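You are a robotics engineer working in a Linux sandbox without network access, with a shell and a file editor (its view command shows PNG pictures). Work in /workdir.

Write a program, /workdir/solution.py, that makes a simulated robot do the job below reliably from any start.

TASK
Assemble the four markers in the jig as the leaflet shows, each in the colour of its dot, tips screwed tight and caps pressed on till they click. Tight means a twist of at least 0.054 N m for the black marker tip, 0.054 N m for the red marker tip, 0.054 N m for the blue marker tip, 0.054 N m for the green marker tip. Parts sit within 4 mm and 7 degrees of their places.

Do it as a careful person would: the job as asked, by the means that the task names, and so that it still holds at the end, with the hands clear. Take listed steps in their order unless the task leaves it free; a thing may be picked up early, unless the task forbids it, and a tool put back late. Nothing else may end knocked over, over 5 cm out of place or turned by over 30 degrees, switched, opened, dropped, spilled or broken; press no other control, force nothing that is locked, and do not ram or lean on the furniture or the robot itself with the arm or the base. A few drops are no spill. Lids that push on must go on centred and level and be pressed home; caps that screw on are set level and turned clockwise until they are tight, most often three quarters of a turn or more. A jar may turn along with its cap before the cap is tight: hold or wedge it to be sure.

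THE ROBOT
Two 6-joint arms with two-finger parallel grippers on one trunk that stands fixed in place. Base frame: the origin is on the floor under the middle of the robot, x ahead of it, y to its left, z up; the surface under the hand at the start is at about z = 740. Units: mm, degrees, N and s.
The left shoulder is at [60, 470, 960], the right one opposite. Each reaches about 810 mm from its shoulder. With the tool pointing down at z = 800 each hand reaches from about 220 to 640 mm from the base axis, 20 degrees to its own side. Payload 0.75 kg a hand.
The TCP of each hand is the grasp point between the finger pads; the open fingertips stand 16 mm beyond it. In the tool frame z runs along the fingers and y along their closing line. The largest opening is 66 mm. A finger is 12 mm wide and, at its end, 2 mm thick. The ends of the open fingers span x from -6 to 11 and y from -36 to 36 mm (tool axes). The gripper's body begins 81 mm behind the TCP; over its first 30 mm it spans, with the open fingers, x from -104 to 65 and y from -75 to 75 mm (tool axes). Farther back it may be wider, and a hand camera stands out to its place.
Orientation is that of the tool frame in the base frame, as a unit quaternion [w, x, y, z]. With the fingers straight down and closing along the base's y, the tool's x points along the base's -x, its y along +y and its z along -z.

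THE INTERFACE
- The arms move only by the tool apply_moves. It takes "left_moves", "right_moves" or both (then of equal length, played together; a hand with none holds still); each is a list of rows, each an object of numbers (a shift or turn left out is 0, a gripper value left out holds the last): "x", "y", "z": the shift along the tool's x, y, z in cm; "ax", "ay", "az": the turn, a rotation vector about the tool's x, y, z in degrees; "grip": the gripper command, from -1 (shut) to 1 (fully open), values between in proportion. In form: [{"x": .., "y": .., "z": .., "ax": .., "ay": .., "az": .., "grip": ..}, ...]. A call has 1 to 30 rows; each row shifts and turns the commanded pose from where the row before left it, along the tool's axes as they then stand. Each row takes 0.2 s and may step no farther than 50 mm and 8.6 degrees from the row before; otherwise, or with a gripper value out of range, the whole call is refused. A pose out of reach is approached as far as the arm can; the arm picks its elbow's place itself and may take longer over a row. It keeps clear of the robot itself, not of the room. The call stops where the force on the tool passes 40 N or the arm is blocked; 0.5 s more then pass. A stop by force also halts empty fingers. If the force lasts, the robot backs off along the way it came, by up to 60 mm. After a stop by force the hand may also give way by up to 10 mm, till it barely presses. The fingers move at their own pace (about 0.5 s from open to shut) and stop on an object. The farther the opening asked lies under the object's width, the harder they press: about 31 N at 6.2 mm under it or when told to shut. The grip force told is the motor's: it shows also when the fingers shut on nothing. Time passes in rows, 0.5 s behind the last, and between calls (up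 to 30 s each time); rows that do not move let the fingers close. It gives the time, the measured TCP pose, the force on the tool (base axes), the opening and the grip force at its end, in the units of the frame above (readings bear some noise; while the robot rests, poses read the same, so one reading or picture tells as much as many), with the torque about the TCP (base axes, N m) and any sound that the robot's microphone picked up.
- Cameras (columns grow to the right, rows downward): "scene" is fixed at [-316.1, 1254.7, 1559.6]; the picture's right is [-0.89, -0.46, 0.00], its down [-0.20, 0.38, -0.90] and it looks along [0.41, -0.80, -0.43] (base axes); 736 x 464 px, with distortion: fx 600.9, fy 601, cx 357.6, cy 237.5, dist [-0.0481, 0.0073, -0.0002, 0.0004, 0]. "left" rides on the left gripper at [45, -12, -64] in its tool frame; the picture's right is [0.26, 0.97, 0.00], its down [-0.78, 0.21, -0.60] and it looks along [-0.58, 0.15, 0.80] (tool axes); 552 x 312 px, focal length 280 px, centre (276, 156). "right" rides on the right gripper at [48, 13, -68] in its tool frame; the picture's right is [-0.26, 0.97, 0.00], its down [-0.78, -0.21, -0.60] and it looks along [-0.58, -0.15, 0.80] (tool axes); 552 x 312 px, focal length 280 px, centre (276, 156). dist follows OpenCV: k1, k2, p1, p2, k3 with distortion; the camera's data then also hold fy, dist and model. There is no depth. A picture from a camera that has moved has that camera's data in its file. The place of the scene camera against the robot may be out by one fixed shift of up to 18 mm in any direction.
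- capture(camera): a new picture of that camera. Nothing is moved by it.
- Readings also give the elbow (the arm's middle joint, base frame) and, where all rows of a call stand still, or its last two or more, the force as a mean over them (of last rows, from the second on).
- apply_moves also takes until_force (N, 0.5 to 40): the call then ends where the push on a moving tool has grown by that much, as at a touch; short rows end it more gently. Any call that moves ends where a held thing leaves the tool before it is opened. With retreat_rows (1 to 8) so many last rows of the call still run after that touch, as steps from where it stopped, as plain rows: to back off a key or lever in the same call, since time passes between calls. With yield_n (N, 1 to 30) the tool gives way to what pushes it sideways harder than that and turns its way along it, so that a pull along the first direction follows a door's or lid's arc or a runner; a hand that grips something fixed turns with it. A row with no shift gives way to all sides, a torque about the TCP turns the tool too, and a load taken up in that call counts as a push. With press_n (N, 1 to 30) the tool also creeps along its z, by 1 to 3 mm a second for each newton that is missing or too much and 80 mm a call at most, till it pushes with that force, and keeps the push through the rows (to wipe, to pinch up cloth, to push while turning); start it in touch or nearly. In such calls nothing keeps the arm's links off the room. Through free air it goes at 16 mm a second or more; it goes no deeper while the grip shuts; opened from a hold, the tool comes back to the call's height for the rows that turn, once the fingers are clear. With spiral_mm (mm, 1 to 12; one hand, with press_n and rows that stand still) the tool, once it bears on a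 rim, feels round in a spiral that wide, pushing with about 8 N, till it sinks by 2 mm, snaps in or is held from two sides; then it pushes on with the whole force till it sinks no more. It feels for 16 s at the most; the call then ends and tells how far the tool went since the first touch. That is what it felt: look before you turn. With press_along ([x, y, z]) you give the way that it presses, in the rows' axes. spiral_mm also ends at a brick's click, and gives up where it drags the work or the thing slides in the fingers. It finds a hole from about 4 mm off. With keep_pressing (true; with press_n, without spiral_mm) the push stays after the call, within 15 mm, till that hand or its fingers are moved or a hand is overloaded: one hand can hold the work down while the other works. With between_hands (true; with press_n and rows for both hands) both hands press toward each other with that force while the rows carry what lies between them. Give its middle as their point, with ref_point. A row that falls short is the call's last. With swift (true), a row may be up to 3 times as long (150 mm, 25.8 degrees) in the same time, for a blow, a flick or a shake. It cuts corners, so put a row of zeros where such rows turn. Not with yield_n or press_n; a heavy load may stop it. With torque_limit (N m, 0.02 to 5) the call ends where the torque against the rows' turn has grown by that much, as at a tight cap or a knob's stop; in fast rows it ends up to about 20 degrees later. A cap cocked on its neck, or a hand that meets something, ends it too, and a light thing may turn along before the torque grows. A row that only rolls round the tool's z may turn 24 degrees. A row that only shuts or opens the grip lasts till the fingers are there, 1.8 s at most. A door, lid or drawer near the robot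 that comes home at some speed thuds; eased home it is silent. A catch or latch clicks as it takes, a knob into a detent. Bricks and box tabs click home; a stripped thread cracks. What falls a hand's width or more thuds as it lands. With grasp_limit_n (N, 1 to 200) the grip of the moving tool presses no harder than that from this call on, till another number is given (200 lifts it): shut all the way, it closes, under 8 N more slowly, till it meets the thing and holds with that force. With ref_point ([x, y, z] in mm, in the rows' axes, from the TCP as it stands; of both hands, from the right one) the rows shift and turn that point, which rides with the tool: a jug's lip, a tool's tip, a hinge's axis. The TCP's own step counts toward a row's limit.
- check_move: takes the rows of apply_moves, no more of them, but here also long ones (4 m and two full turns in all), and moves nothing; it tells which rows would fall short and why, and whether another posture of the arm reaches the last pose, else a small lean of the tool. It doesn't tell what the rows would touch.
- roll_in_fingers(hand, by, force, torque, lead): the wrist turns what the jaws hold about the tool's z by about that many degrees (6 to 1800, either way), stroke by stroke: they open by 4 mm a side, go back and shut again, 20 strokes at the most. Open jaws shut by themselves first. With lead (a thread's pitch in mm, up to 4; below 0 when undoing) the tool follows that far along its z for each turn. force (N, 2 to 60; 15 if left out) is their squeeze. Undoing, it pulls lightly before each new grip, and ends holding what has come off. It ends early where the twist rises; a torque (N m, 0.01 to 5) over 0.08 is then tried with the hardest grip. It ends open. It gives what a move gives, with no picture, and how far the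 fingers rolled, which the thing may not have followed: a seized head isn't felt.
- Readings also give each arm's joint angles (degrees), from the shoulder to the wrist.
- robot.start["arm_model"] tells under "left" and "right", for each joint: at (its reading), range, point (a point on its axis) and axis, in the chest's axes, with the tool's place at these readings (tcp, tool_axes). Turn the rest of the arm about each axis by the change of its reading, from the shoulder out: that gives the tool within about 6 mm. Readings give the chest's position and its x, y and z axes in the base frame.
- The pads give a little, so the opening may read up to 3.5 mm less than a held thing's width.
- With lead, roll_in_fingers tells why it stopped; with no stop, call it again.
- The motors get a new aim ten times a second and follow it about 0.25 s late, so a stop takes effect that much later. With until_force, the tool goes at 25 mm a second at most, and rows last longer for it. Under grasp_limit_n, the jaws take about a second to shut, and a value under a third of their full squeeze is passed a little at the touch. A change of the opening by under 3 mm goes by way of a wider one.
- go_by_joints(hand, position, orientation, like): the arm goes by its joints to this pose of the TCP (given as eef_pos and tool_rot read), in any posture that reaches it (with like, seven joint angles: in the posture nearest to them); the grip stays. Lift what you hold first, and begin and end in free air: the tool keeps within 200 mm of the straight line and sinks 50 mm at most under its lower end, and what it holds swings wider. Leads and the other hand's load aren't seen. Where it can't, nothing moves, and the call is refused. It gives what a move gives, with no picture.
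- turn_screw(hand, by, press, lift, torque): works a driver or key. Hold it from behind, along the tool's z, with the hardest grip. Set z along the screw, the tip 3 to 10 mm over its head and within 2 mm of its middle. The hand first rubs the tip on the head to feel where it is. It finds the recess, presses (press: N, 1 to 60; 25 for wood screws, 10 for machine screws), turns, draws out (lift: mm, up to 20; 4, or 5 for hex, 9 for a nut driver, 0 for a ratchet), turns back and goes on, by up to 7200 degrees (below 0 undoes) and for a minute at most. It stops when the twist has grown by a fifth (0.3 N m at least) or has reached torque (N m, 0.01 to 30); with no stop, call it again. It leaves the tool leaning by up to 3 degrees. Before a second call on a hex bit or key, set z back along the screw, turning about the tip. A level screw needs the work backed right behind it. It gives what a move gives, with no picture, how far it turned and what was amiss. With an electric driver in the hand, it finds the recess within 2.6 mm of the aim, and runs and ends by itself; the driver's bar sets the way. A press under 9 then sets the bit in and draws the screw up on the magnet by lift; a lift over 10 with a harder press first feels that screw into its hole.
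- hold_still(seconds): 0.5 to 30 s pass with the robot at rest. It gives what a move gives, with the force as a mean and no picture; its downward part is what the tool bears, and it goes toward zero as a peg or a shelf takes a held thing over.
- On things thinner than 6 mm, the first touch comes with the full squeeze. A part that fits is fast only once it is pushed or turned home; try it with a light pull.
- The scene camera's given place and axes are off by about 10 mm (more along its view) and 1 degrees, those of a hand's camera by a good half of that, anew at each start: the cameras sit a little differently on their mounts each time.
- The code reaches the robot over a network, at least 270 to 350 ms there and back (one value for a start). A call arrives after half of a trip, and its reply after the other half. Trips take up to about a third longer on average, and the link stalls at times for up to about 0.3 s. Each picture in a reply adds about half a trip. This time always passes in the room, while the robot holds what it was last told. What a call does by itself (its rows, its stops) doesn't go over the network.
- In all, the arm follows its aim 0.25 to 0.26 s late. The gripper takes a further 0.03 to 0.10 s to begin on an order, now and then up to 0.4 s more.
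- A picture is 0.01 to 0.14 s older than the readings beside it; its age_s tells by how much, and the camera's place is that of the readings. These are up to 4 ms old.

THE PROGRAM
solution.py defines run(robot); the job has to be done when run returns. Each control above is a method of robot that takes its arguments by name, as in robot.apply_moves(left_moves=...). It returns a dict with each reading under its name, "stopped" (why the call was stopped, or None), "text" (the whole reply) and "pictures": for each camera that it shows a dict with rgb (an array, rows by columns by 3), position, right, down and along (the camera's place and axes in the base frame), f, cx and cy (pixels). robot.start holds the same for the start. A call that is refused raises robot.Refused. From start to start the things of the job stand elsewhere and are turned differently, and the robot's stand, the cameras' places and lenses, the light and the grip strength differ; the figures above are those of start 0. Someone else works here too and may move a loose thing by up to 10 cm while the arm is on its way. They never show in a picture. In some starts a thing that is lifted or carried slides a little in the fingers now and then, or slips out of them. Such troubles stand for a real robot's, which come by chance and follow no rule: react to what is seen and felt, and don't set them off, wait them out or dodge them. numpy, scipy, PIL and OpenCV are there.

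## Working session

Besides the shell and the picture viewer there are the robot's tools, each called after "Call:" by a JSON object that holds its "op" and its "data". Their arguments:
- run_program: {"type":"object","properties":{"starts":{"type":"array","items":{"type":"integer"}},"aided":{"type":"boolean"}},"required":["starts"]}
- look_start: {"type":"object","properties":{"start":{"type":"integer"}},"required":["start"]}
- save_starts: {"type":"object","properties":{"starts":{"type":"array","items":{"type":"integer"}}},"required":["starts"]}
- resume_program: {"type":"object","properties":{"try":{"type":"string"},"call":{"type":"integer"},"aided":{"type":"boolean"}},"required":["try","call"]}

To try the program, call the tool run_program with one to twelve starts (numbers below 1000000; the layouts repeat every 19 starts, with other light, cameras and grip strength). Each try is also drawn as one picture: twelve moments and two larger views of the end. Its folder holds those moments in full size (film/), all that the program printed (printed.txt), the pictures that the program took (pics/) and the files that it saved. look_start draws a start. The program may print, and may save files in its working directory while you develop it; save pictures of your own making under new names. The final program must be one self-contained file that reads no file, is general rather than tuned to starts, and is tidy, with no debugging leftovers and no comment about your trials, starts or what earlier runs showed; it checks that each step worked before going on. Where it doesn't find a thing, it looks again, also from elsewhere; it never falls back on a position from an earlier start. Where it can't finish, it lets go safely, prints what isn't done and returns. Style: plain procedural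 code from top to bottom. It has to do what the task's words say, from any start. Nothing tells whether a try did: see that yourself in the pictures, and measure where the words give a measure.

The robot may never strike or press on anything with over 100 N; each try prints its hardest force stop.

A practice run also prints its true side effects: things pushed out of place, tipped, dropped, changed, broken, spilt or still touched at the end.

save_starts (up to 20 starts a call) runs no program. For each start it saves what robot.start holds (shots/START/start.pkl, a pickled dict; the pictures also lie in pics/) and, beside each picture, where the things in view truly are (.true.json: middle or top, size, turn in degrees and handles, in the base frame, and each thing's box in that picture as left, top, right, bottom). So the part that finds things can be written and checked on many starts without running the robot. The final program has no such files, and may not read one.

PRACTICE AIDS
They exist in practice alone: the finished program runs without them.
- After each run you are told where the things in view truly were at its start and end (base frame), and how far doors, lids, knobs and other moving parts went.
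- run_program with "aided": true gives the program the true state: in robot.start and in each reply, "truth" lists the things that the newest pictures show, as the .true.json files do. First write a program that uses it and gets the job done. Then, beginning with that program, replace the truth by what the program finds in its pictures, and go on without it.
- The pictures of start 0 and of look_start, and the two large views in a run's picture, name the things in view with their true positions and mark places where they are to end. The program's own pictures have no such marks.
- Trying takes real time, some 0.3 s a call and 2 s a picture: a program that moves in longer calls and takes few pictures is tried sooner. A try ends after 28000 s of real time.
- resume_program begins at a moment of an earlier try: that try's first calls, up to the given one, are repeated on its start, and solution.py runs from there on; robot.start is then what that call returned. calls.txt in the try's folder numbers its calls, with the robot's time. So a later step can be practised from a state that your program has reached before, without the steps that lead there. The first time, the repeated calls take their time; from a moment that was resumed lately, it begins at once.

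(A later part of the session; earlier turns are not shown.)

Call:
{"op": "run_program", "data": {"starts": [38,39,40,42,43,44,45,46,47,51,52,55], "aided": true}}

```text
start 38: the program ran to its end; ended at 1478 s after 732 calls; force stops 0; side effects: none; picture: runs/024_start38/film.png
truly, at the start (base frame, mm): marker jig middle [450.0, -90.0, 761.0], turned -90.0 degrees; black band barrel middle [356.0, -70.0, 779.0], turned 86.0 degrees; black ink core middle [484.0, 281.0, 789.0], turned -86.0 degrees; red band barrel middle [382.0, 86.0, 779.0], turned 1.0 degrees; red ink core middle [492.0, 178.0, 789.0], turned -86.0 degrees; blue band barrel middle [279.0, 263.0, 779.0], turned 127.0 degrees; blue ink core middle [480.0, 333.0, 789.0], turned -86.0 degrees; green band barrel middle [264.0, -3.0, 779.0], turned 76.0 degrees; green ink core middle [488.0, 229.0, 789.0], turned -86.0 degrees; black marker tip middle [565.0, -388.0, 766.0], turned 168.0 degrees; black marker cap middle [692.0, -356.0, 760.0], turned 82.0 degrees; red marker tip middle [473.0, -611.0, 766.0], turned -5.0 degrees; red marker cap middle [281.0, -102.0, 760.0], turned 175.0 degrees; blue marker tip middle [358.0, -489.0, 766.0], turned -109.0 degrees; blue marker cap middle [619.0, -388.0, 760.0], turned -121.0 degrees; green marker tip middle [544.0, -294.0, 766.0], turned 41.0 degrees
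truly, at the end (base frame, mm): marker jig middle [450.0, -90.0, 761.0], turned -90.0 degrees; black band barrel middle [450.0, 22.0, 795.0], turned -62.0 degrees; red band barrel middle [450.0, -52.0, 795.0], turned -149.0 degrees; red ink core middle [450.0, -52.0, 803.0], turned 140.0 degrees; blue band barrel middle [450.0, -128.0, 795.0], turned -42.0 degrees; green band barrel middle [450.0, -202.0, 795.0], turned 167.0 degrees; black marker tip middle [450.0, 22.0, 860.0], turned -139.0 degrees; black marker cap middle [450.0, 22.0, 875.0], turned 114.0 degrees; red marker tip middle [450.0, -52.0, 860.0], turned 102.0 degrees; red marker cap middle [450.0, -52.0, 875.0], turned 159.0 degrees; blue marker tip middle [450.0, -128.0, 860.0], turned -21.0 degrees; blue marker cap middle [450.0, -128.0, 875.0], turned -91.0 degrees; green marker tip middle [450.0, -202.0, 860.0], turned -1.0 degrees; green marker cap middle [450.0, -202.0, 875.0], turned 153.0 degrees; tip rack middle [450.0, -395.0, 749.0], turned -90.0 degrees; barrel rack middle [452.0, 255.0, 749.0], turned -86.0 degrees

start 39: the program ran to its end; ended at 1340 s after 686 calls; force stops 0; side effects: none; picture: runs/024_start39/film.png
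truly, at the start (base frame, mm): marker jig middle [450.0, 60.0, 761.0], turned -90.0 degrees; black band barrel middle [313.0, 74.0, 779.0], turned -101.0 degrees; black ink core middle [500.0, 403.0, 789.0], turned -92.0 degrees; red band barrel middle [573.0, 210.0, 779.0], turned -141.0 degrees; red ink core middle [496.0, 299.0, 789.0], turned -92.0 degrees; blue band barrel middle [380.0, 567.0, 779.0], turned 114.0 degrees; blue ink core middle [502.0, 455.0, 789.0], turned -92.0 degrees; green band barrel middle [297.0, 364.0, 779.0], turned -132.0 degrees; green ink core middle [498.0, 351.0, 789.0], turned -92.0 degrees; black marker tip middle [570.0, -435.0, 766.0], turned -149.0 degrees; black marker cap middle [362.0, -231.0, 760.0], turned 99.0 degrees; red marker tip middle [374.0, -26.0, 766.0], turned 52.0 degrees; red marker cap middle [501.0, -411.0, 760.0], turned -131.0 degrees; blue marker tip middle [347.0, -123.0, 766.0], turned 39.0 degrees; blue marker cap middle [585.0, -349.0, 760.0], turned -34.0 degrees; green marker cap middle [285.0, -198.0, 760.0], turned -100.0 degrees
truly, at the end (base frame, mm): marker jig middle [450.0, 60.0, 761.0], turned -90.0 degrees; black band barrel middle [450.0, 173.0, 795.0], turned 129.0 degrees; red band barrel middle [450.0, 98.0, 795.0], turned 79.0 degrees; blue band barrel middle [450.0, 22.0, 795.0], turned -81.0 degrees; green band barrel middle [450.0, -53.0, 795.0], turned 79.0 degrees; black marker tip middle [450.0, 173.0, 860.0], turned -7.0 degrees; black marker cap middle [450.0, 173.0, 875.0], turned 157.0 degrees; red marker tip middle [450.0, 98.0, 860.0], turned -20.0 degrees; red marker cap middle [450.0, 98.0, 875.0], turned -40.0 degrees; blue marker tip middle [450.0, 22.0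, 860.0], turned 80.0 degrees; blue marker cap middle [450.0, 22.0, 875.0], turned -2.0 degrees; green marker tip middle [450.0, -53.0, 860.0], turned 102.0 degrees; green marker cap middle [450.0, -53.0, 875.0], turned -116.0 degrees; barrel rack middle [464.0, 379.0, 749.0], turned -92.0 degrees; tip rack middle [450.0, -245.0, 749.0], turned -90.0 degrees

start 40: the program ran to its end; ended at 1691 s after 887 calls; force stops 0; side effects: none; picture: runs/024_start40/film.png
truly, at the start (base frame, mm): marker jig middle [443.0, 121.0, 761.0], turned 12.0 degrees; black band barrel middle [644.0, 319.0, 779.0], turned -119.0 degrees; black ink core middle [450.0, 359.0, 789.0], turned -88.0 degrees; red band barrel middle [655.0, 179.0, 779.0], turned -6.0 degrees; red ink core middle [453.0, 256.0, 789.0], turned -88.0 degrees; blue band barrel middle [649.0, 479.0, 779.0], turned 54.0 degrees; blue ink core middle [448.0, 411.0, 789.0], turned -88.0 degrees; green band barrel middle [544.0, 322.0, 779.0], turned -136.0 degrees; green ink core middle [452.0, 308.0, 789.0], turned -88.0 degrees; black marker tip middle [587.0, -421.0, 766.0], turned 28.0 degrees; black marker cap middle [607.0, -30.0, 760.0], turned -56.0 degrees; red marker tip middle [713.0, -304.0, 766.0], turned -172.0 degrees; red marker cap middle [344.0, -125.0, 760.0], turned 161.0 degrees; blue marker tip middle [332.0, -288.0, 766.0], turned -146.0 degrees; blue marker cap middle [469.0, 12.0, 760.0], turned -36.0 degrees; green marker tip middle [625.0, -243.0, 766.0], turned -151.0 degrees
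truly, at the end (base frame, mm): marker jig middle [443.0, 121.0, 761.0], turned 12.0 degrees; black band barrel middle [334.0, 97.0, 795.0], turned 24.0 degrees; red band barrel middle [407.0, 113.0, 795.0], turned -163.0 degrees; blue band barrel middle [480.0, 129.0, 795.0], turned -160.0 degrees; green band barrel middle [554.0, 145.0, 795.0], turned 45.0 degrees; black marker tip middle [334.0, 97.0, 860.0], turned 130.0 degrees; black marker cap middle [334.0, 97.0, 875.0], turned -42.0 degrees; red marker tip middle [407.0, 113.0, 860.0], turned -86.0 degrees; red marker cap middle [407.0, 113.0, 875.0], turned 180.0 degrees; blue marker tip middle [480.0, 129.0, 860.0], turned -76.0 degrees; blue marker cap middle [480.0, 129.0, 875.0], turned -52.0 degrees; green marker tip middle [554.0, 145.0, 860.0], turned -57.0 degrees; green marker cap middle [554.0, 145.0, 875.0], turned -124.0 degrees; barrel rack middle [419.0, 333.0, 749.0], turned -87.0 degrees; tip rack middle [500.0, -245.0, 749.0], turned -90.0 degrees

start 42: the program ran to its end; ended at 1499 s after 759 calls; force stops 0; side effects: none; picture: runs/024_start42/film.png
truly, at the start (base frame, mm): marker jig middle [507.0, 83.0, 761.0], turned 111.0 degrees; black band barrel middle [619.0, 359.0, 779.0], turned -19.0 degrees; black ink core middle [506.0, 418.0, 789.0], turned -90.0 degrees; red band barrel middle [593.0, 434.0, 779.0], turned -86.0 degrees; red ink core middle [506.0, 314.0, 789.0], turned -90.0 degrees; blue band barrel middle [345.0, 341.0, 779.0], turned -32.0 degrees; blue ink core middle [506.0, 470.0, 789.0], turned -90.0 degrees; green band barrel middle [651.0, 433.0, 779.0], turned 38.0 degrees; green ink core middle [506.0, 366.0, 789.0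], turned -90.0 degrees; black marker tip middle [644.0, -333.0, 766.0], turned 87.0 degrees; black marker cap middle [639.0, -30.0, 760.0], turned -53.0 degrees; red marker tip middle [657.0, -386.0, 766.0], turned -86.0 degrees; red marker cap middle [662.0, -170.0, 760.0], turned -55.0 degrees; blue marker tip middle [358.0, -50.0, 766.0], turned -130.0 degrees; blue marker cap middle [327.0, -222.0, 760.0], turned -177.0 degrees; green marker tip middle [348.0, 64.0, 766.0], turned 64.0 degrees
truly, at the end (base frame, mm): marker jig middle [507.0, 83.0, 761.0], turned 111.0 degrees; black band barrel middle [548.0, -22.0, 795.0], turned -155.0 degrees; red band barrel middle [521.0, 48.0, 795.0], turned 91.0 degrees; blue band barrel middle [494.0, 118.0, 795.0], turned 172.0 degrees; green band barrel middle [467.0, 188.0, 795.0], turned -126.0 degrees; black marker tip middle [548.0, -22.0, 860.0], turned -171.0 degrees; black marker cap middle [548.0, -22.0, 875.0], turned -66.0 degrees; red marker tip middle [521.0, 48.0, 860.0], turned 10.0 degrees; red marker cap middle [521.0, 48.0, 875.0], turned -39.0 degrees; blue marker tip middle [494.0, 118.0, 860.0], turned -76.0 degrees; blue marker cap middle [494.0, 118.0, 875.0], turned -148.0 degrees; green marker tip middle [467.0, 188.0, 860.0], turned 140.0 degrees; green marker cap middle [467.0, 188.0, 875.0], turned -92.0 degrees; barrel rack middle [473.0, 392.0, 749.0], turned -90.0 degrees; tip rack middle [500.0, -245.0, 749.0], turned -90.0 degrees

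start 43: the program ran to its end; ended at 1537 s after 735 calls; force stops 0; side effects: none; picture: runs/024_start43/film.png
truly, at the start (base frame, mm): marker jig middle [500.0, 10.0, 761.0], turned -90.0 degrees; black band barrel middle [571.0, 270.0, 779.0], turned -170.0 degrees; black ink core middle [409.0, 260.0, 789.0], turned -93.0 degrees; red band barrel middle [556.0, 496.0, 779.0], turned 16.0 degrees; red ink core middle [403.0, 156.0, 789.0], turned -93.0 degrees; blue band barrel middle [588.0, 378.0, 779.0], turned -158.0 degrees; blue ink core middle [412.0, 312.0, 789.0], turned -93.0 degrees; green band barrel middle [556.0, 451.0, 779.0], turned 79.0 degrees; green ink core middle [406.0, 208.0, 789.0], turned -93.0 degrees; black marker tip middle [683.0, -333.0, 766.0], turned -72.0 degrees; black marker cap middle [380.0, -183.0, 760.0], turned 20.0 degrees; red marker tip middle [401.0, -234.0, 766.0], turned -146.0 degrees; red marker cap middle [378.0, -111.0, 760.0], turned 126.0 degrees; blue marker tip middle [645.0, -417.0, 766.0], turned -82.0 degrees; blue marker cap middle [618.0, -101.0, 760.0], turned -36.0 degrees; green marker tip middle [416.0, 18.0, 766.0], turned -63.0 degrees
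truly, at the end (base frame, mm): marker jig middle [500.0, 10.0, 761.0], turned -90.0 degrees; black band barrel middle [500.0, 122.0, 795.0], turned 37.0 degrees; red band barrel middle [500.0, 48.0, 795.0], turned -130.0 degrees; blue band barrel middle [500.0, -28.0, 795.0], turned 25.0 degrees; green band barrel middle [500.0, -103.0, 795.0], turned -141.0 degrees; black marker tip middle [500.0, 122.0, 860.0], turned 45.0 degrees; black marker cap middle [500.0, 122.0, 875.0], turned 47.0 degrees; red marker tip middle [500.0, 48.0, 860.0], turned -5.0 degrees; red marker cap middle [500.0, 48.0, 875.0], turned 142.0 degrees; blue marker tip middle [500.0, -28.0, 860.0], turned -6.0 degrees; blue marker cap middle [500.0, -28.0, 875.0], turned -22.0 degrees; green marker tip middle [500.0, -103.0, 860.0], turned -42.0 degrees; green marker cap middle [500.0, -103.0, 875.0], turned 1.0 degrees; barrel rack middle [375.0, 237.0, 749.0], turned -93.0 degrees; tip rack middle [500.0, -295.0, 749.0], turned -90.0 degrees

start 44: the program ran to its end; ended at 1761 s after 889 calls; force stops 0; side effects: none; picture: runs/024_start44/film.png
truly, at the start (base frame, mm): marker jig middle [450.0, -40.0, 761.0], turned -90.0 degrees; black band barrel middle [434.0, 383.0, 779.0], turned -56.0 degrees; black ink core middle [566.0, 299.0, 789.0], turned -92.0 degrees; red band barrel middle [411.0, 164.0, 779.0], turned -76.0 degrees; red ink core middle [562.0, 195.0, 789.0], turned -92.0 degrees; blue band barrel middle [333.0, 262.0, 779.0], turned 22.0 degrees; blue ink core middle [568.0, 351.0, 789.0], turned -92.0 degrees; green band barrel middle [562.0, -67.0, 779.0], turned 75.0 degrees; green ink core middle [564.0, 247.0, 789.0],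 turned -92.0 degrees; black marker tip middle [545.0, -248.0, 766.0], turned -172.0 degrees; black marker cap middle [709.0, -297.0, 760.0], turned -91.0 degrees; red marker tip middle [337.0, -536.0, 766.0], turned -21.0 degrees; red marker cap middle [348.0, -236.0, 760.0], turned -94.0 degrees; blue marker tip middle [309.0, -373.0, 766.0], turned -73.0 degrees; blue marker cap middle [542.0, -14.0, 760.0], turned 11.0 degrees; green marker tip middle [324.0, -67.0, 766.0], turned -116.0 degrees
truly, at the end (base frame, mm): marker jig middle [450.0, -40.0, 761.0], turned -90.0 degrees; black band barrel middle [450.0, 73.0, 795.0], turned 136.0 degrees; red band barrel middle [450.0, -2.0, 795.0], turned 82.0 degrees; blue band barrel middle [450.0, -78.0, 795.0], turned -70.0 degrees; green band barrel middle [450.0, -153.0, 795.0], turned -103.0 degrees; black marker tip middle [450.0, 73.0, 860.0], turned -82.0 degrees; black marker cap middle [450.0, 73.0, 875.0], turned -46.0 degrees; red marker tip middle [450.0, -2.0, 860.0], turned 30.0 degrees; red marker cap middle [450.0, -2.0, 875.0], turned -81.0 degrees; blue marker tip middle [450.0, -78.0, 860.0], turned 7.0 degrees; blue marker cap middle [450.0, -78.0, 875.0], turned -49.0 degrees; green marker tip middle [450.0, -153.0, 860.0], turned -127.0 degrees; green marker cap middle [450.0, -153.0, 875.0], turned -113.0 degrees; tip rack middle [450.0, -345.0, 749.0], turned -90.0 degrees; barrel rack middle [534.0, 275.0, 749.0], turned -92.0 degrees

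start 45: the program ran to its end; ended at 1347 s after 687 calls; force stops 0; side effects: none; picture: runs/024_start45/film.png
truly, at the start (base frame, mm): marker jig middle [429.0, 33.0, 761.0], turned -87.0 degrees; black band barrel middle [609.0, 32.0, 779.0], turned -104.0 degrees; black ink core middle [621.0, 374.0, 789.0], turned -92.0 degrees; red band barrel middle [458.0, 361.0, 779.0], turned 37.0 degrees; red ink core middle [617.0, 270.0, 789.0], turned -92.0 degrees; blue band barrel middle [399.0, 386.0, 779.0], turned -52.0 degrees; blue ink core middle [623.0, 426.0, 789.0], turned -92.0 degrees; green band barrel middle [491.0, 284.0, 779.0], turned 91.0 degrees; green ink core middle [619.0, 322.0, 789.0], turned -92.0 degrees; black marker tip middle [600.0, -72.0, 766.0], turned 78.0 degrees; black marker cap middle [393.0, -359.0, 760.0], turned 132.0 degrees; red marker tip middle [599.0, -207.0, 766.0], turned 124.0 degrees; red marker cap middle [646.0, -152.0, 760.0], turned 111.0 degrees; blue marker tip middle [347.0, -308.0, 766.0], turned 86.0 degrees; blue marker cap middle [620.0, -363.0, 760.0], turned 42.0 degrees; green marker tip middle [667.0, -404.0, 766.0], turned -171.0 degrees
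truly, at the end (base frame, mm): marker jig middle [429.0, 33.0, 761.0], turned -87.0 degrees; black band barrel middle [422.0, 146.0, 795.0], turned 109.0 degrees; red band barrel middle [427.0, 71.0, 795.0], turned -123.0 degrees; blue band barrel middle [432.0, -4.0, 795.0], turned 26.0 degrees; green band barrel middle [436.0, -80.0, 795.0], turned -88.0 degrees; black marker tip middle [422.0, 146.0, 860.0], turned 171.0 degrees; black marker cap middle [422.0, 146.0, 875.0], turned -154.0 degrees; red marker tip middle [427.0, 71.0, 860.0], turned -142.0 degrees; red marker cap middle [427.0, 71.0, 875.0], turned 139.0 degrees; blue marker tip middle [432.0, -4.0, 860.0], turned 55.0 degrees; blue marker cap middle [432.0, -4.0, 875.0], turned 72.0 degrees; green marker tip middle [436.0, -80.0, 860.0], turned -77.0 degrees; green marker cap middle [436.0, -80.0, 875.0], turned 109.0 degrees; tip rack middle [500.0, -295.0, 749.0], turned -90.0 degrees; barrel rack middle [590.0, 350.0, 749.0], turned -92.0 degrees

start 46: the program ran to its end; ended at 1371 s after 683 calls; force stops 0; side effects: none; picture: runs/024_start46/film.png
truly, at the start (base frame, mm): marker jig middle [450.0, -40.0, 761.0], turned -90.0 degrees; black band barrel middle [599.0, 211.0, 779.0], turned 121.0 degrees; black ink core middle [426.0, 266.0, 789.0], turned -110.0 degrees; red band barrel middle [520.0, 174.0, 779.0], turned -118.0 degrees; red ink core middle [391.0, 169.0, 789.0], turned -110.0 degrees; blue band barrel middle [609.0, 383.0, 779.0], turned 176.0 degrees; blue ink core middle [444.0, 315.0, 789.0], turned -110.0 degrees; green band barrel middle [554.0, 300.0, 779.0], turned 149.0 degrees; green ink core middle [408.0, 217.0, 789.0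], turned -110.0 degrees; black marker tip middle [342.0, -92.0, 766.0], turned 139.0 degrees; black marker cap middle [343.0, -142.0, 760.0], turned -66.0 degrees; red marker tip middle [559.0, -474.0, 766.0], turned 75.0 degrees; red marker cap middle [296.0, -426.0, 760.0], turned -103.0 degrees; blue marker tip middle [324.0, -49.0, 766.0], turned 13.0 degrees; blue marker cap middle [331.0, -247.0, 760.0], turned 106.0 degrees; green marker tip middle [581.0, -14.0, 766.0], turned 28.0 degrees
truly, at the end (base frame, mm): marker jig middle [450.0, -40.0, 761.0], turned -90.0 degrees; black band barrel middle [450.0, 73.0, 795.0], turned -29.0 degrees; red band barrel middle [450.0, -3.0, 795.0], turned 96.0 degrees; blue band barrel middle [450.0, -78.0, 795.0], turned -7.0 degrees; green band barrel middle [450.0, -153.0, 795.0], turned -50.0 degrees; black marker tip middle [450.0, 73.0, 860.0], turned -145.0 degrees; black marker cap middle [450.0, 73.0, 875.0], turned -56.0 degrees; red marker tip middle [450.0, -3.0, 860.0], turned 164.0 degrees; red marker cap middle [450.0, -3.0, 875.0], turned -29.0 degrees; blue marker tip middle [450.0, -78.0, 860.0], turned 39.0 degrees; blue marker cap middle [450.0, -78.0, 875.0], turned 107.0 degrees; green marker tip middle [450.0, -153.0, 860.0], turned 38.0 degrees; green marker cap middle [450.0, -153.0, 875.0], turned 146.0 degrees; tip rack middle [450.0, -345.0, 749.0], turned -90.0 degrees; barrel rack middle [387.0, 253.0, 749.0], turned -110.0 degrees

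start 47: the program ran to its end; ended at 1545 s after 743 calls; force stops 0; side effects: none; picture: runs/024_start47/film.png
truly, at the start (base frame, mm): marker jig middle [500.0, 60.0, 761.0], turned -90.0 degrees; black band barrel middle [396.0, 88.0, 779.0], turned -44.0 degrees; black ink core middle [497.0, 373.0, 789.0], turned -94.0 degrees; red band barrel middle [670.0, 268.0, 779.0], turned 75.0 degrees; red ink core middle [491.0, 269.0, 789.0], turned -94.0 degrees; blue band barrel middle [583.0, 328.0, 779.0], turned 55.0 degrees; blue ink core middle [501.0, 425.0, 789.0], turned -94.0 degrees; green band barrel middle [429.0, 561.0, 779.0], turned -13.0 degrees; green ink core middle [494.0, 321.0, 789.0], turned -94.0 degrees; black marker tip middle [357.0, -392.0, 766.0], turned 31.0 degrees; black marker cap middle [614.0, -223.0, 760.0], turned 134.0 degrees; red marker tip middle [617.0, -310.0, 766.0], turned -153.0 degrees; red marker cap middle [348.0, -72.0, 760.0], turned -147.0 degrees; blue marker tip middle [702.0, -365.0, 766.0], turned 149.0 degrees; blue marker cap middle [642.0, 74.0, 760.0], turned 6.0 degrees; green marker tip middle [368.0, -135.0, 766.0], turned 85.0 degrees
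truly, at the end (base frame, mm): marker jig middle [500.0, 60.0, 761.0], turned -90.0 degrees; black band barrel middle [500.0, 172.0, 795.0], turned -177.0 degrees; red band barrel middle [500.0, 97.0, 795.0], turned -115.0 degrees; blue band barrel middle [499.0, 22.0, 795.0], turned -120.0 degrees; green band barrel middle [500.0, -52.0, 795.0], turned 105.0 degrees; black marker tip middle [500.0, 172.0, 860.0], turned 139.0 degrees; black marker cap middle [500.0, 172.0, 875.0], turned -166.0 degrees; red marker tip middle [500.0, 97.0, 860.0], turned -72.0 degrees; red marker cap middle [500.0, 97.0, 875.0], turned -131.0 degrees; blue marker cap middle [499.0, 22.0, 875.0], turned 4.0 degrees; green marker tip middle [500.0, -52.0, 860.0], turned 113.0 degrees; green marker cap middle [500.0, -52.0, 875.0], turned -19.0 degrees; barrel rack middle [465.0, 349.0, 749.0], turned -93.0 degrees; tip rack middle [500.0, -245.0, 749.0], turned -90.0 degrees

start 51: the program ran to its end; ended at 1798 s after 914 calls; force stops 0; side effects: none; picture: runs/024_start51/film.png
truly, at the start (base frame, mm): marker jig middle [450.0, -90.0, 761.0], turned -90.0 degrees; black band barrel middle [611.0, 68.0, 779.0], turned -134.0 degrees; black ink core middle [461.0, 262.0, 789.0], turned -82.0 degrees; red band barrel middle [597.0, 168.0, 779.0], turned 163.0 degrees; red ink core middle [475.0, 159.0, 789.0], turned -82.0 degrees; blue band barrel middle [535.0, 15.0, 779.0], turned 58.0 degrees; blue ink core middle [454.0, 313.0, 789.0], turned -82.0 degrees; green band barrel middle [297.0, 260.0, 779.0], turned 6.0 degrees; green ink core middle [468.0, 210.0, 789.0], turned -82.0 degrees; black marker tip middle [569.0, -220.0, 766.0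], turned 90.0 degrees; black marker cap middle [301.0, -406.0, 760.0], turned 126.0 degrees; red marker tip middle [552.0, -92.0, 766.0], turned 147.0 degrees; red marker cap middle [376.0, -251.0, 760.0], turned -100.0 degrees; blue marker tip middle [380.0, -538.0, 766.0], turned -45.0 degrees; blue marker cap middle [322.0, -119.0, 760.0], turned 154.0 degrees; green marker tip middle [602.0, -497.0, 766.0], turned 88.0 degrees
truly, at the end (base frame, mm): marker jig middle [450.0, -90.0, 761.0], turned -90.0 degrees; black band barrel middle [450.0, 22.0, 795.0], turned 50.0 degrees; red band barrel middle [450.0, -53.0, 795.0], turned -35.0 degrees; red ink core middle [451.0, -53.0, 803.0], turned 149.0 degrees; blue band barrel middle [450.0, -128.0, 795.0], turned 102.0 degrees; green band barrel middle [450.0, -202.0, 795.0], turned 7.0 degrees; black marker tip middle [450.0, 22.0, 860.0], turned 156.0 degrees; black marker cap middle [450.0, 22.0, 875.0], turned 83.0 degrees; red marker tip middle [450.0, -53.0, 860.0], turned -174.0 degrees; red marker cap middle [450.0, -53.0, 875.0], turned -129.0 degrees; blue marker tip middle [450.0, -128.0, 860.0], turned -132.0 degrees; blue marker cap middle [450.0, -128.0, 875.0], turned 139.0 degrees; green marker tip middle [450.0, -202.0, 860.0], turned -16.0 degrees; green marker cap middle [450.0, -202.0, 875.0], turned -76.0 degrees; tip rack middle [450.0, -395.0, 749.0], turned -90.0 degrees; barrel rack middle [432.0, 233.0, 749.0], turned -82.0 degrees

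start 52: the program ran to its end; ended at 1481 s after 717 calls; force stops 0; side effects: none; picture: runs/024_start52/film.png
truly, at the start (base frame, mm): marker jig middle [450.0, -40.0, 761.0], turned -90.0 degrees; black band barrel middle [323.0, 163.0, 779.0], turned -138.0 degrees; black ink core middle [559.0, 265.0, 789.0], turned -96.0 degrees; red band barrel middle [428.0, 333.0, 779.0], turned -133.0 degrees; red ink core middle [549.0, 161.0, 789.0], turned -96.0 degrees; blue band barrel middle [551.0, -78.0, 779.0], turned 84.0 degrees; blue ink core middle [564.0, 316.0, 789.0], turned -96.0 degrees; green band barrel middle [409.0, 486.0, 779.0], turned -88.0 degrees; green ink core middle [554.0, 213.0, 789.0], turned -96.0 degrees; black marker tip middle [300.0, -231.0, 766.0], turned 127.0 degrees; black marker cap middle [336.0, -149.0, 760.0], turned -25.0 degrees; red marker tip middle [486.0, -546.0, 766.0], turned 24.0 degrees; red marker cap middle [546.0, -171.0, 760.0], turned -30.0 degrees; blue marker tip middle [609.0, -171.0, 766.0], turned -90.0 degrees; blue marker cap middle [559.0, -491.0, 760.0], turned 41.0 degrees; green marker tip middle [557.0, -246.0, 766.0], turned 111.0 degrees
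truly, at the end (base frame, mm): marker jig middle [450.0, -40.0, 761.0], turned -90.0 degrees; black band barrel middle [449.0, 73.0, 795.0], turned 57.0 degrees; red band barrel middle [450.0, -2.0, 795.0], turned 56.0 degrees; blue band barrel middle [450.0, -78.0, 795.0], turned -34.0 degrees; green band barrel middle [450.0, -152.0, 795.0], turned 59.0 degrees; black marker tip middle [449.0, 73.0, 860.0], turned -172.0 degrees; black marker cap middle [449.0, 73.0, 875.0], turned -8.0 degrees; red marker tip middle [450.0, -2.0, 860.0], turned 121.0 degrees; red marker cap middle [450.0, -2.0, 875.0], turned -75.0 degrees; blue marker tip middle [450.0, -78.0, 860.0], turned -19.0 degrees; green marker tip middle [450.0, -152.0, 860.0], turned -177.0 degrees; green marker cap middle [450.0, -152.0, 875.0], turned -82.0 degrees; tip rack middle [450.0, -345.0, 749.0], turned -90.0 degrees

start 55: the program ran to its end; ended at 1100 s after 568 calls; force stops 0; side effects: none; picture: runs/024_start55/film.png
truly, at the start (base frame, mm): marker jig middle [400.0, 10.0, 761.0], turned -90.0 degrees; black band barrel middle [548.0, 133.0, 779.0], turned 132.0 degrees; black ink core middle [510.0, 361.0, 789.0], turned -73.0 degrees; red band barrel middle [584.0, 273.0, 779.0], turned -51.0 degrees; red ink core middle [540.0, 262.0, 789.0], turned -73.0 degrees; blue band barrel middle [490.0, 33.0, 779.0], turned 179.0 degrees; blue ink core middle [494.0, 411.0, 789.0], turned -73.0 degrees; green band barrel middle [340.0, 216.0, 779.0], turned 117.0 degrees; green ink core middle [525.0, 312.0, 789.0], turned -73.0 degrees; black marker tip middle [533.0, -329.0, 766.0], turned -79.0 degrees; black marker cap middle [327.0, -146.0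, 760.0], turned 99.0 degrees; red marker tip middle [493.0, -159.0, 766.0], turned -160.0 degrees; red marker cap middle [566.0, -451.0, 760.0], turned 114.0 degrees; blue marker tip middle [500.0, -280.0, 766.0], turned 45.0 degrees; blue marker cap middle [509.0, -66.0, 760.0], turned 123.0 degrees; green marker tip middle [510.0, -18.0, 766.0], turned -150.0 degrees
truly, at the end (base frame, mm): marker jig middle [400.0, 10.0, 761.0], turned -90.0 degrees; black band barrel middle [400.0, 122.0, 795.0], turned -17.0 degrees; red band barrel middle [400.0, 47.0, 795.0], turned 147.0 degrees; blue band barrel middle [400.0, -28.0, 795.0], turned -40.0 degrees; green band barrel middle [400.0, -103.0, 795.0], turned -19.0 degrees; black marker tip middle [400.0, 122.0, 860.0], turned 27.0 degrees; black marker cap middle [400.0, 122.0, 875.0], turned 99.0 degrees; red marker tip middle [400.0, 47.0, 860.0], turned -95.0 degrees; red marker cap middle [400.0, 47.0, 875.0], turned 159.0 degrees; blue marker tip middle [400.0, -28.0, 860.0], turned 96.0 degrees; blue marker cap middle [400.0, -28.0, 875.0], turned 137.0 degrees; green marker tip middle [400.0, -103.0, 860.0], turned -139.0 degrees; green marker cap middle [400.0, -103.0, 875.0], turned -28.0 degrees; tip rack middle [400.0, -295.0, 749.0], turned -90.0 degrees; barrel rack middle [487.0, 327.0, 749.0], turned -73.0 degrees
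```

```bash
cd /workdir && python3 dev/s.py 024 7
```

```text
024_start38 calls/t 731 1472.6 cpu 27 adv 23 snaps 4 rel 899 900 900 900 misses 9 settle 1.2 minq 0.7 sight green-core@317 
       65 142.9 enter left black-barrel <h-45 t15> -> False
       83 174.5 enter left black-barrel <h-45 t15> -> False
       234 471.1 settle False 3 [-0.2 -0.2 8.8]
024_start39 calls/t 685 1335.4 cpu 27 adv 23 snaps 4 rel 900 900 900 899 misses 10 settle 1.1 minq 0.75 sight black-core@239 
       120 230.2 enter left red-barrel <h-45 t5> -> False
024_start40 calls/t 886 1685.1 cpu 32 adv 24 snaps 4 rel 899 900 900 900 misses 37 settle 1.3 minq 0.63 held black-barrel@347 
       66 137.8 enter left green-barrel <h-30 t10> -> False
       105 206.5 enter left blue-barrel <h-45 t10> -> False
       121 233.2 enter left blue-barrel <h-45 t10> -> False
       123 236.5 held blue-barrel True q0.88 [30.2 -1.0 70.4] d [5.6 -0.5 0.3] dpitch -4.3 mid [431.7 118.3 840.8] T [429, 120] z800 y1 t4
       140 265.1 enter left blue-barrel <h-45 t10> -> False
       157 294.0 enter left blue-barrel <h-45 t10> -> False
       157 294.0 put_aside left
024_start42 calls/t 758 1493.7 cpu 37 adv 23 snaps 4 rel 899 900 900 900 misses 10 settle 1.0 minq 0.64 held blue-barrel@127 
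       144 293.0 enter left blue-barrel <h-45 t5> -> False
       214 427.1 held red-core True q0.93 [29.4 -0.2 77.7] d [5.0 -0.2 -3.0] dpitch -3.9 mid [519.3 49.9 892.0] T [518, 53] z848 y-90 t7
       222 441.3 enter left red-core <h-45 t20> -> False
024_start43 calls/t 734 1531.4 cpu 31 adv 25 snaps 4 rel 900 900 901 901 misses 1 settle 1.1 minq 0.79 sight black-core@215 
024_start44 calls/t 888 1756.1 cpu 33 adv 27 snaps 4 rel 899 900 900 900 misses 28 settle 1.2 minq 0.73 sight red-barrel@359 
       80 167.3 enter left red-barrel <h-45 t15> -> False
       99 199.4 enter left red-barrel <h-45 t15> -> False
       119 233.0 enter left red-barrel <h-45 t15> -> False
       137 263.6 enter left red-barrel <h-45 t15> -> False
       137 263.6 put_aside left
       212 406.6 enter left blue-barrel <h-60 t30> -> False
       233 442.5 enter left blue-barrel <h-60 t30> -> False
024_start45 calls/t 686 1341.9 cpu 28 adv 24 snaps 4 rel 900 899 899 900 misses 2 settle 1.1 minq 0.55 sight black-core@219 
       126 248.6 sight blue-core True q0.81 [618.8 437.1 745.7] d [-5.4 1.4 -0.3] T [623, 426] z746 y-92 t0 
       129 252.9 sight blue-core False q0.48 [618.8 437.1 745.7] d [0.0 0.0 0.0] T [623, 426] z746 y-92 t0 
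       130 255.8 pick left blue-core <h-15 t15> -> False
       137 271.9 inspect blue-core [618.8 437.1 745.7] -> True mid [621.5 435.3 784.2] axis [0.0 0.0 1.0] False T [623, 426] z746 y-92 t0
       162 322.2 sight green-core True q1.00 [614.0 331.4 745.2] d [-6.9 0.1 -0.8] T [619, 322] z746 y-92 t0 
024_start46 calls/t 682 1365.6 cpu 30 adv 25 snaps 4 rel 901 899 900 900 misses 4 settle 1.0 minq 0.73 sight green-core@269 
       139 278.6 enter right green-barrel <h45 t0> -> False
       596 1181.7 sight black-cap False q0.00 [343.0 -145.2 740.0] d [0.0 0.0 0.0] T [295, -68] z740 y-68 t0 
       597 1184.9 pick left black-cap <h-60 t30> -> False
       613 1233.1 inspect black-cap [343.0 -145.2 740.0] -> True mid [295.2 -70.5 760.1] axis [0.0 0.0 1.0] False T [295, -68] z740 y-68 t0
024_start47 calls/t 742 1539.9 cpu 31 adv 27 snaps 4 rel 900 900 901 900 misses 2 settle 0.9 minq 0.68 sight black-core@234 
       666 1359.8 sight red-cap False q0.01 [345.7 -74.5 740.0] d [0.0 0.0 0.0] T [349, -21] z740 y-146 t0 
       667 1362.8 pick left red-cap <h-60 t15> -> False
       683 1411.6 inspect red-cap [345.7 -74.5 740.0] -> True mid [347.1 -23.8 760.2] axis [0.0 0.0 1.0] False T [349, -21] z740 y-146 t0
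024_start51 calls/t 913 1792.9 cpu 32 adv 25 snaps 4 rel 900 900 900 901 misses 27 settle 1.3 minq 0.75 sight black-barrel@131 
       64 140.3 enter left black-barrel <h-45 t30> -> False
       82 172.5 enter left black-barrel <h-45 t30> -> False
       102 208.3 enter left black-barrel <h-45 t30> -> False
       122 243.9 enter left black-barrel <h-45 t30> -> False
       122 243.9 put_aside left
       185 358.9 enter left red-barrel <h-60 t25> -> False
       207 397.5 enter left red-barrel <h-60 t25> -> False
024_start52 calls/t 716 1475.9 cpu 28 adv 24 snaps 4 rel 899 900 901 901 misses 10 settle 1.0 minq 0.62 sight blue-cap@681 
       103 218.9 enter right blue-barrel <h45 t20> -> False
       123 254.4 enter right blue-barrel <h45 t20> -> False
024_start55 calls/t 567 1095.3 cpu 25 adv 21 snaps 4 rel 900 899 901 900 misses 0 settle 0.8 minq 0.63 sight black-core@191 
```

```bash
cd /workdir && awk '$1>=40 && $1<=126' runs/024_start51/out.txt | cut -c1-170 | head -60; echo; awk '$1>=60 && $1<=100' runs/024_start44/out.txt | cut -c1-170 | head -30
```

```text
  40   96.3   sight black-barrel True q0.89 [616.7 69.3 740.8] d [-1.0 0.3 0.8] T [611, 68] z740 y-134 t0 
  41   98.5   settle True 1 [-2.1 1.6 -2.5]
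  42  100.8   settle True 1 [-0.4 -0.7 -1.1]
  43  100.8   sight black-barrel True q0.89 [616.3 69.4 741.5] d [-0.4 0.2 0.8] T [611, 68] z740 y-134 t0 
  43  100.8   settle True 0 [-0.0 -0.9 -1.9]
  45  105.3  pick left black-barrel <h-30 t30> -> True
  45  105.3  insert left black-barrel <h-45 t30>
  47  109.8   held black-barrel True q0.91 [33.3 0.2 65.2] d [-0.6 0.2 0.2] dpitch 0.6 mid [386.9 22.2 845.1] T [382, 22] z806 y-149 t0
  47  109.8   sight None-jig True q0.95 [456.6 -89.1 738.6] d [0.4 -0.2 -1.4] T [450, -90] z740 y-90 t0 
  49  113.7   held black-barrel True q0.86 [33.4 0.7 65.1] d [0.1 0.4 -0.1] dpitch -0.1 mid [454.9 23.6 832.4] T [450, 22] z793 y-149 t0
  51  117.7   settle True 2 [0.4 -0.6 -0.2]
  52  119.9   touch [1.6 -0.9 8.8] F [-4.7 5.1 1.4]
  54  121.9   held black-barrel True q0.94 [33.3 0.8 65.1] d [-0.1 0.1 0.0] dpitch 0.0 mid [456.8 23.9 835.4] T [452, 23] z796 y-149 t0
  56  126.2   settle True 2 [-0.3 0.9 -1.5]
  57  128.4   touch [1.0 -0.2 7.4] F [-3.3 2.2 3.0]
  59  130.4   held black-barrel True q0.96 [34.2 0.8 64.6] d [0.9 -0.0 -0.5] dpitch -1.0 mid [456.2 24.6 833.2] T [452, 23] z794 y-149 t1
  62  136.1   settle True 3 [0.1 -1.0 0.1]
  63  138.5   touch [1.6 -3.3 8.5] F [-1.8 2.2 4.7]
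  64  140.3  enter left black-barrel <h-45 t30> -> False
  66  143.7   held black-barrel True q0.90 [35.5 0.3 63.8] d [1.3 -0.5 -0.8] dpitch -1.4 mid [385.8 22.6 843.1] T [381, 22] z804 y-149 t2
  66  143.7   sight None-jig True q0.95 [456.8 -89.1 738.4] d [0.2 -0.1 -0.2] T [450, -90] z740 y-90 t0 
  68  147.5   held black-barrel True q0.91 [35.5 0.5 63.8] d [0.0 0.2 -0.0] dpitch -0.0 mid [455.8 24.0 833.3] T [451, 23] z794 y-149 t1
  70  151.6   settle True 2 [-0.0 0.0 0.5]
  71  153.9   touch [1.9 -3.0 8.7] F [-2.7 3.3 3.9]
  73  156.0   held black-barrel True q0.91 [35.5 0.5 63.8] d [-0.0 0.0 0.0] dpitch 0.0 mid [456.3 22.3 831.4] T [452, 22] z792 y-149 t0
  74  158.3   settle True 1 [-0.2 -0.3 -1.7]
  75  160.6   touch [0.4 -0.5 7.2] F [-6.9 8.8 -0.2]
  77  162.5   held black-barrel True q0.94 [37.0 0.4 62.8] d [1.5 -0.1 -1.0] dpitch -1.6 mid [455.6 23.9 832.9] T [451, 23] z793 y-150 t2
  80  168.4   settle True 3 [0.7 0.3 0.3]
  81  170.6   touch [3.3 -1.5 8.8] F [2.1 -4.1 2.7]
  82  172.5  enter left black-barrel <h-45 t30> -> False
  84  175.8   held black-barrel True q0.90 [37.2 0.0 62.7] d [0.1 -0.4 -0.1] dpitch -0.1 mid [374.7 23.4 842.8] T [370, 22] z804 y-149 t1
  84  175.8   sight None-jig True q0.98 [456.9 -89.4 738.5] d [0.1 -0.2 0.1] T [450, -90] z740 y-90 t0 
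  86  179.8   held black-barrel True q0.92 [37.2 0.2 62.7] d [0.0 0.2 -0.0] dpitch -0.0 mid [456.5 23.8 830.3] T [452, 22] z791 y-150 t1
  90  187.2   settle True 4 [-0.1 -0.7 -0.3]
  91  189.4   touch [1.1 -1.1 8.3] F [-2.4 1.9 4.0]
  93  191.3   held black-barrel True q0.93 [38.4 0.2 61.8] d [1.2 -0.0 -0.8] dpitch -1.3 mid [456.0 24.1 830.3] T [451, 23] z791 y-149 t2
  94  193.6   settle True 1 [0.4 -0.5 1.4]
  95  196.1   touch [2.5 -3.7 8.5] F [-2.4 2.4 3.6]
  97  198.1   held black-barrel True q0.93 [38.4 0.1 61.8] d [0.0 -0.0 -0.0] dpitch -0.0 mid [457.6 23.8 833.7] T [453, 22] z794 y-149 t0
 100  204.0   settle True 3 [0.5 0.0 0.0]
 101  206.3   touch [1.3 -2.0 8.6] F [0.0 1.1 3.1]
 102  208.3  enter left black-barrel <h-45 t30> -> False
 104  211.6   held black-barrel True q0.91 [38.5 -0.1 61.8] d [0.1 -0.2 -0.0] dpitch -0.1 mid [379.4 23.1 844.5] T [375, 22] z806 y-149 t0
 104  211.6   sight None-jig True q0.96 [457.0 -89.3 738.3] d [0.1 0.0 -0.2] T [450, -90] z740 y-90 t0 
 106  215.4   held black-barrel True q0.93 [38.5 0.1 61.8] d [0.0 0.1 -0.0] dpitch 0.0 mid [455.9 22.4 832.8] T [451, 21] z793 y-150 t0
 108  219.4   settle True 2 [0.6 0.6 1.0]
 109  221.7   touch [1.3 -2.0 8.8] F [4.6 -4.7 3.8]
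 111  223.7   held black-barrel True q0.93 [38.5 0.1 61.8] d [-0.0 0.0 0.0] dpitch 0.0 mid [456.0 23.2 833.2] T [451, 22] z794 y-150 t0
 115  231.4   settle True 4 [-0.9 0.2 -0.0]
 116  233.8   touch [2.0 -1.9 8.5] F [-1.2 0.7 4.8]
 118  235.7   held black-barrel True q0.95 [40.7 0.1 60.0] d [2.3 0.0 -1.8] dpitch -2.6 mid [455.3 24.6 832.1] T [451, 23] z792 y-150 t3
 120  239.7   settle True 2 [-0.1 0.3 -1.3]
 121  242.0   touch [2.2 -2.2 8.6] F [-2.2 3.6 4.3]
 122  243.9  enter left black-barrel <h-45 t30> -> False
 122  243.9  put_aside left
 122  243.9  set_down left black-barrel <h-90 t38> black-barrel
 124  248.3   held black-barrel True q0.87 [43.1 -0.1 58.1] d [2.3 -0.2 -1.9] dpitch -2.7 mid [261.8 -38.4 809.6] T [256, -39] z772 y165 t2
 125  250.8   settle True 1 [0.4 0.4 1.8]
 126  252.9   touch [0.4 0.2 0.6] F [-1.0 0.4 0.3]

  61  134.8   held red-barrel True q0.86 [20.4 0.1 73.9] d [0.5 0.1 -0.2] dpitch 0.4 mid [413.9 -17.8 843.1] T [411, -20] z804 y-76 t0
  61  134.8   sight None-jig True q0.98 [454.6 -37.3 739.6] d [0.4 0.2 -0.4] T [450, -40] z740 y-90 t0 
  63  137.9   held red-barrel True q0.89 [20.6 0.3 73.8] d [0.1 0.2 -0.1] dpitch -0.1 mid [453.7 -1.0 834.0] T [451, -4] z794 y-76 t1
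  67  145.2   settle True 4 [0.3 -0.2 1.3]
  68  147.7   touch [0.7 -1.5 4.2] F [1.1 -0.2 -0.9]
  70  149.5   held red-barrel True q0.89 [21.5 0.1 73.5] d [0.9 -0.2 -0.3] dpitch -0.8 mid [453.5 0.6 833.9] T [450, -2] z794 y-77 t1
  73  155.0   settle True 3 [0.4 -0.3 0.2]
  74  157.3   touch [0.2 -0.8 5.2] F [-4.0 3.8 -0.8]
  76  159.2   held red-barrel True q0.93 [23.3 0.1 72.9] d [1.8 -0.0 -0.6] dpitch -1.6 mid [454.1 1.7 833.5] T [451, -1] z793 y-77 t2
  78  163.1   settle True 2 [0.2 -0.7 -1.1]
  79  165.4   touch [0.1 -0.8 6.2] F [-7.3 9.2 -1.1]
  80  167.3  enter left red-barrel <h-45 t15> -> False
  82  170.3   held red-barrel True q0.94 [24.4 0.1 72.6] d [1.1 0.1 -0.3] dpitch -1.0 mid [405.2 -8.8 840.1] T [402, -11] z800 y-77 t2
  82  170.3   sight None-jig True q0.94 [454.6 -37.5 739.7] d [-0.0 -0.2 0.1] T [450, -40] z740 y-90 t0 
  84  173.6   held red-barrel True q0.90 [24.5 0.1 72.5] d [0.1 -0.0 -0.1] dpitch -0.0 mid [453.1 -0.3 835.3] T [450, -3] z795 y-77 t1
  86  177.4   settle True 2 [0.0 -0.2 -1.2]
  87  179.7   touch [1.2 -1.3 6.8] F [-2.2 2.0 -0.5]
  89  181.7   held red-barrel True q0.91 [26.2 0.1 71.8] d [1.8 -0.0 -0.7] dpitch -1.6 mid [454.1 0.1 834.1] T [452, -3] z794 y-77 t2
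  92  187.3   settle True 3 [-0.2 0.7 -0.3]
  93  189.6   touch [0.4 -0.9 5.1] F [-3.5 6.6 -0.5]
  95  191.4   held red-barrel True q0.91 [28.1 -0.1 71.0] d [1.9 -0.1 -0.8] dpitch -1.8 mid [453.9 1.2 834.1] T [450, -1] z793 y-79 t3
  97  195.2   settle True 2 [0.9 0.0 0.1]
  98  197.5   touch [0.3 -0.4 6.6] F [-2.2 2.7 1.5]
  99  199.4  enter left red-barrel <h-45 t15> -> False
```

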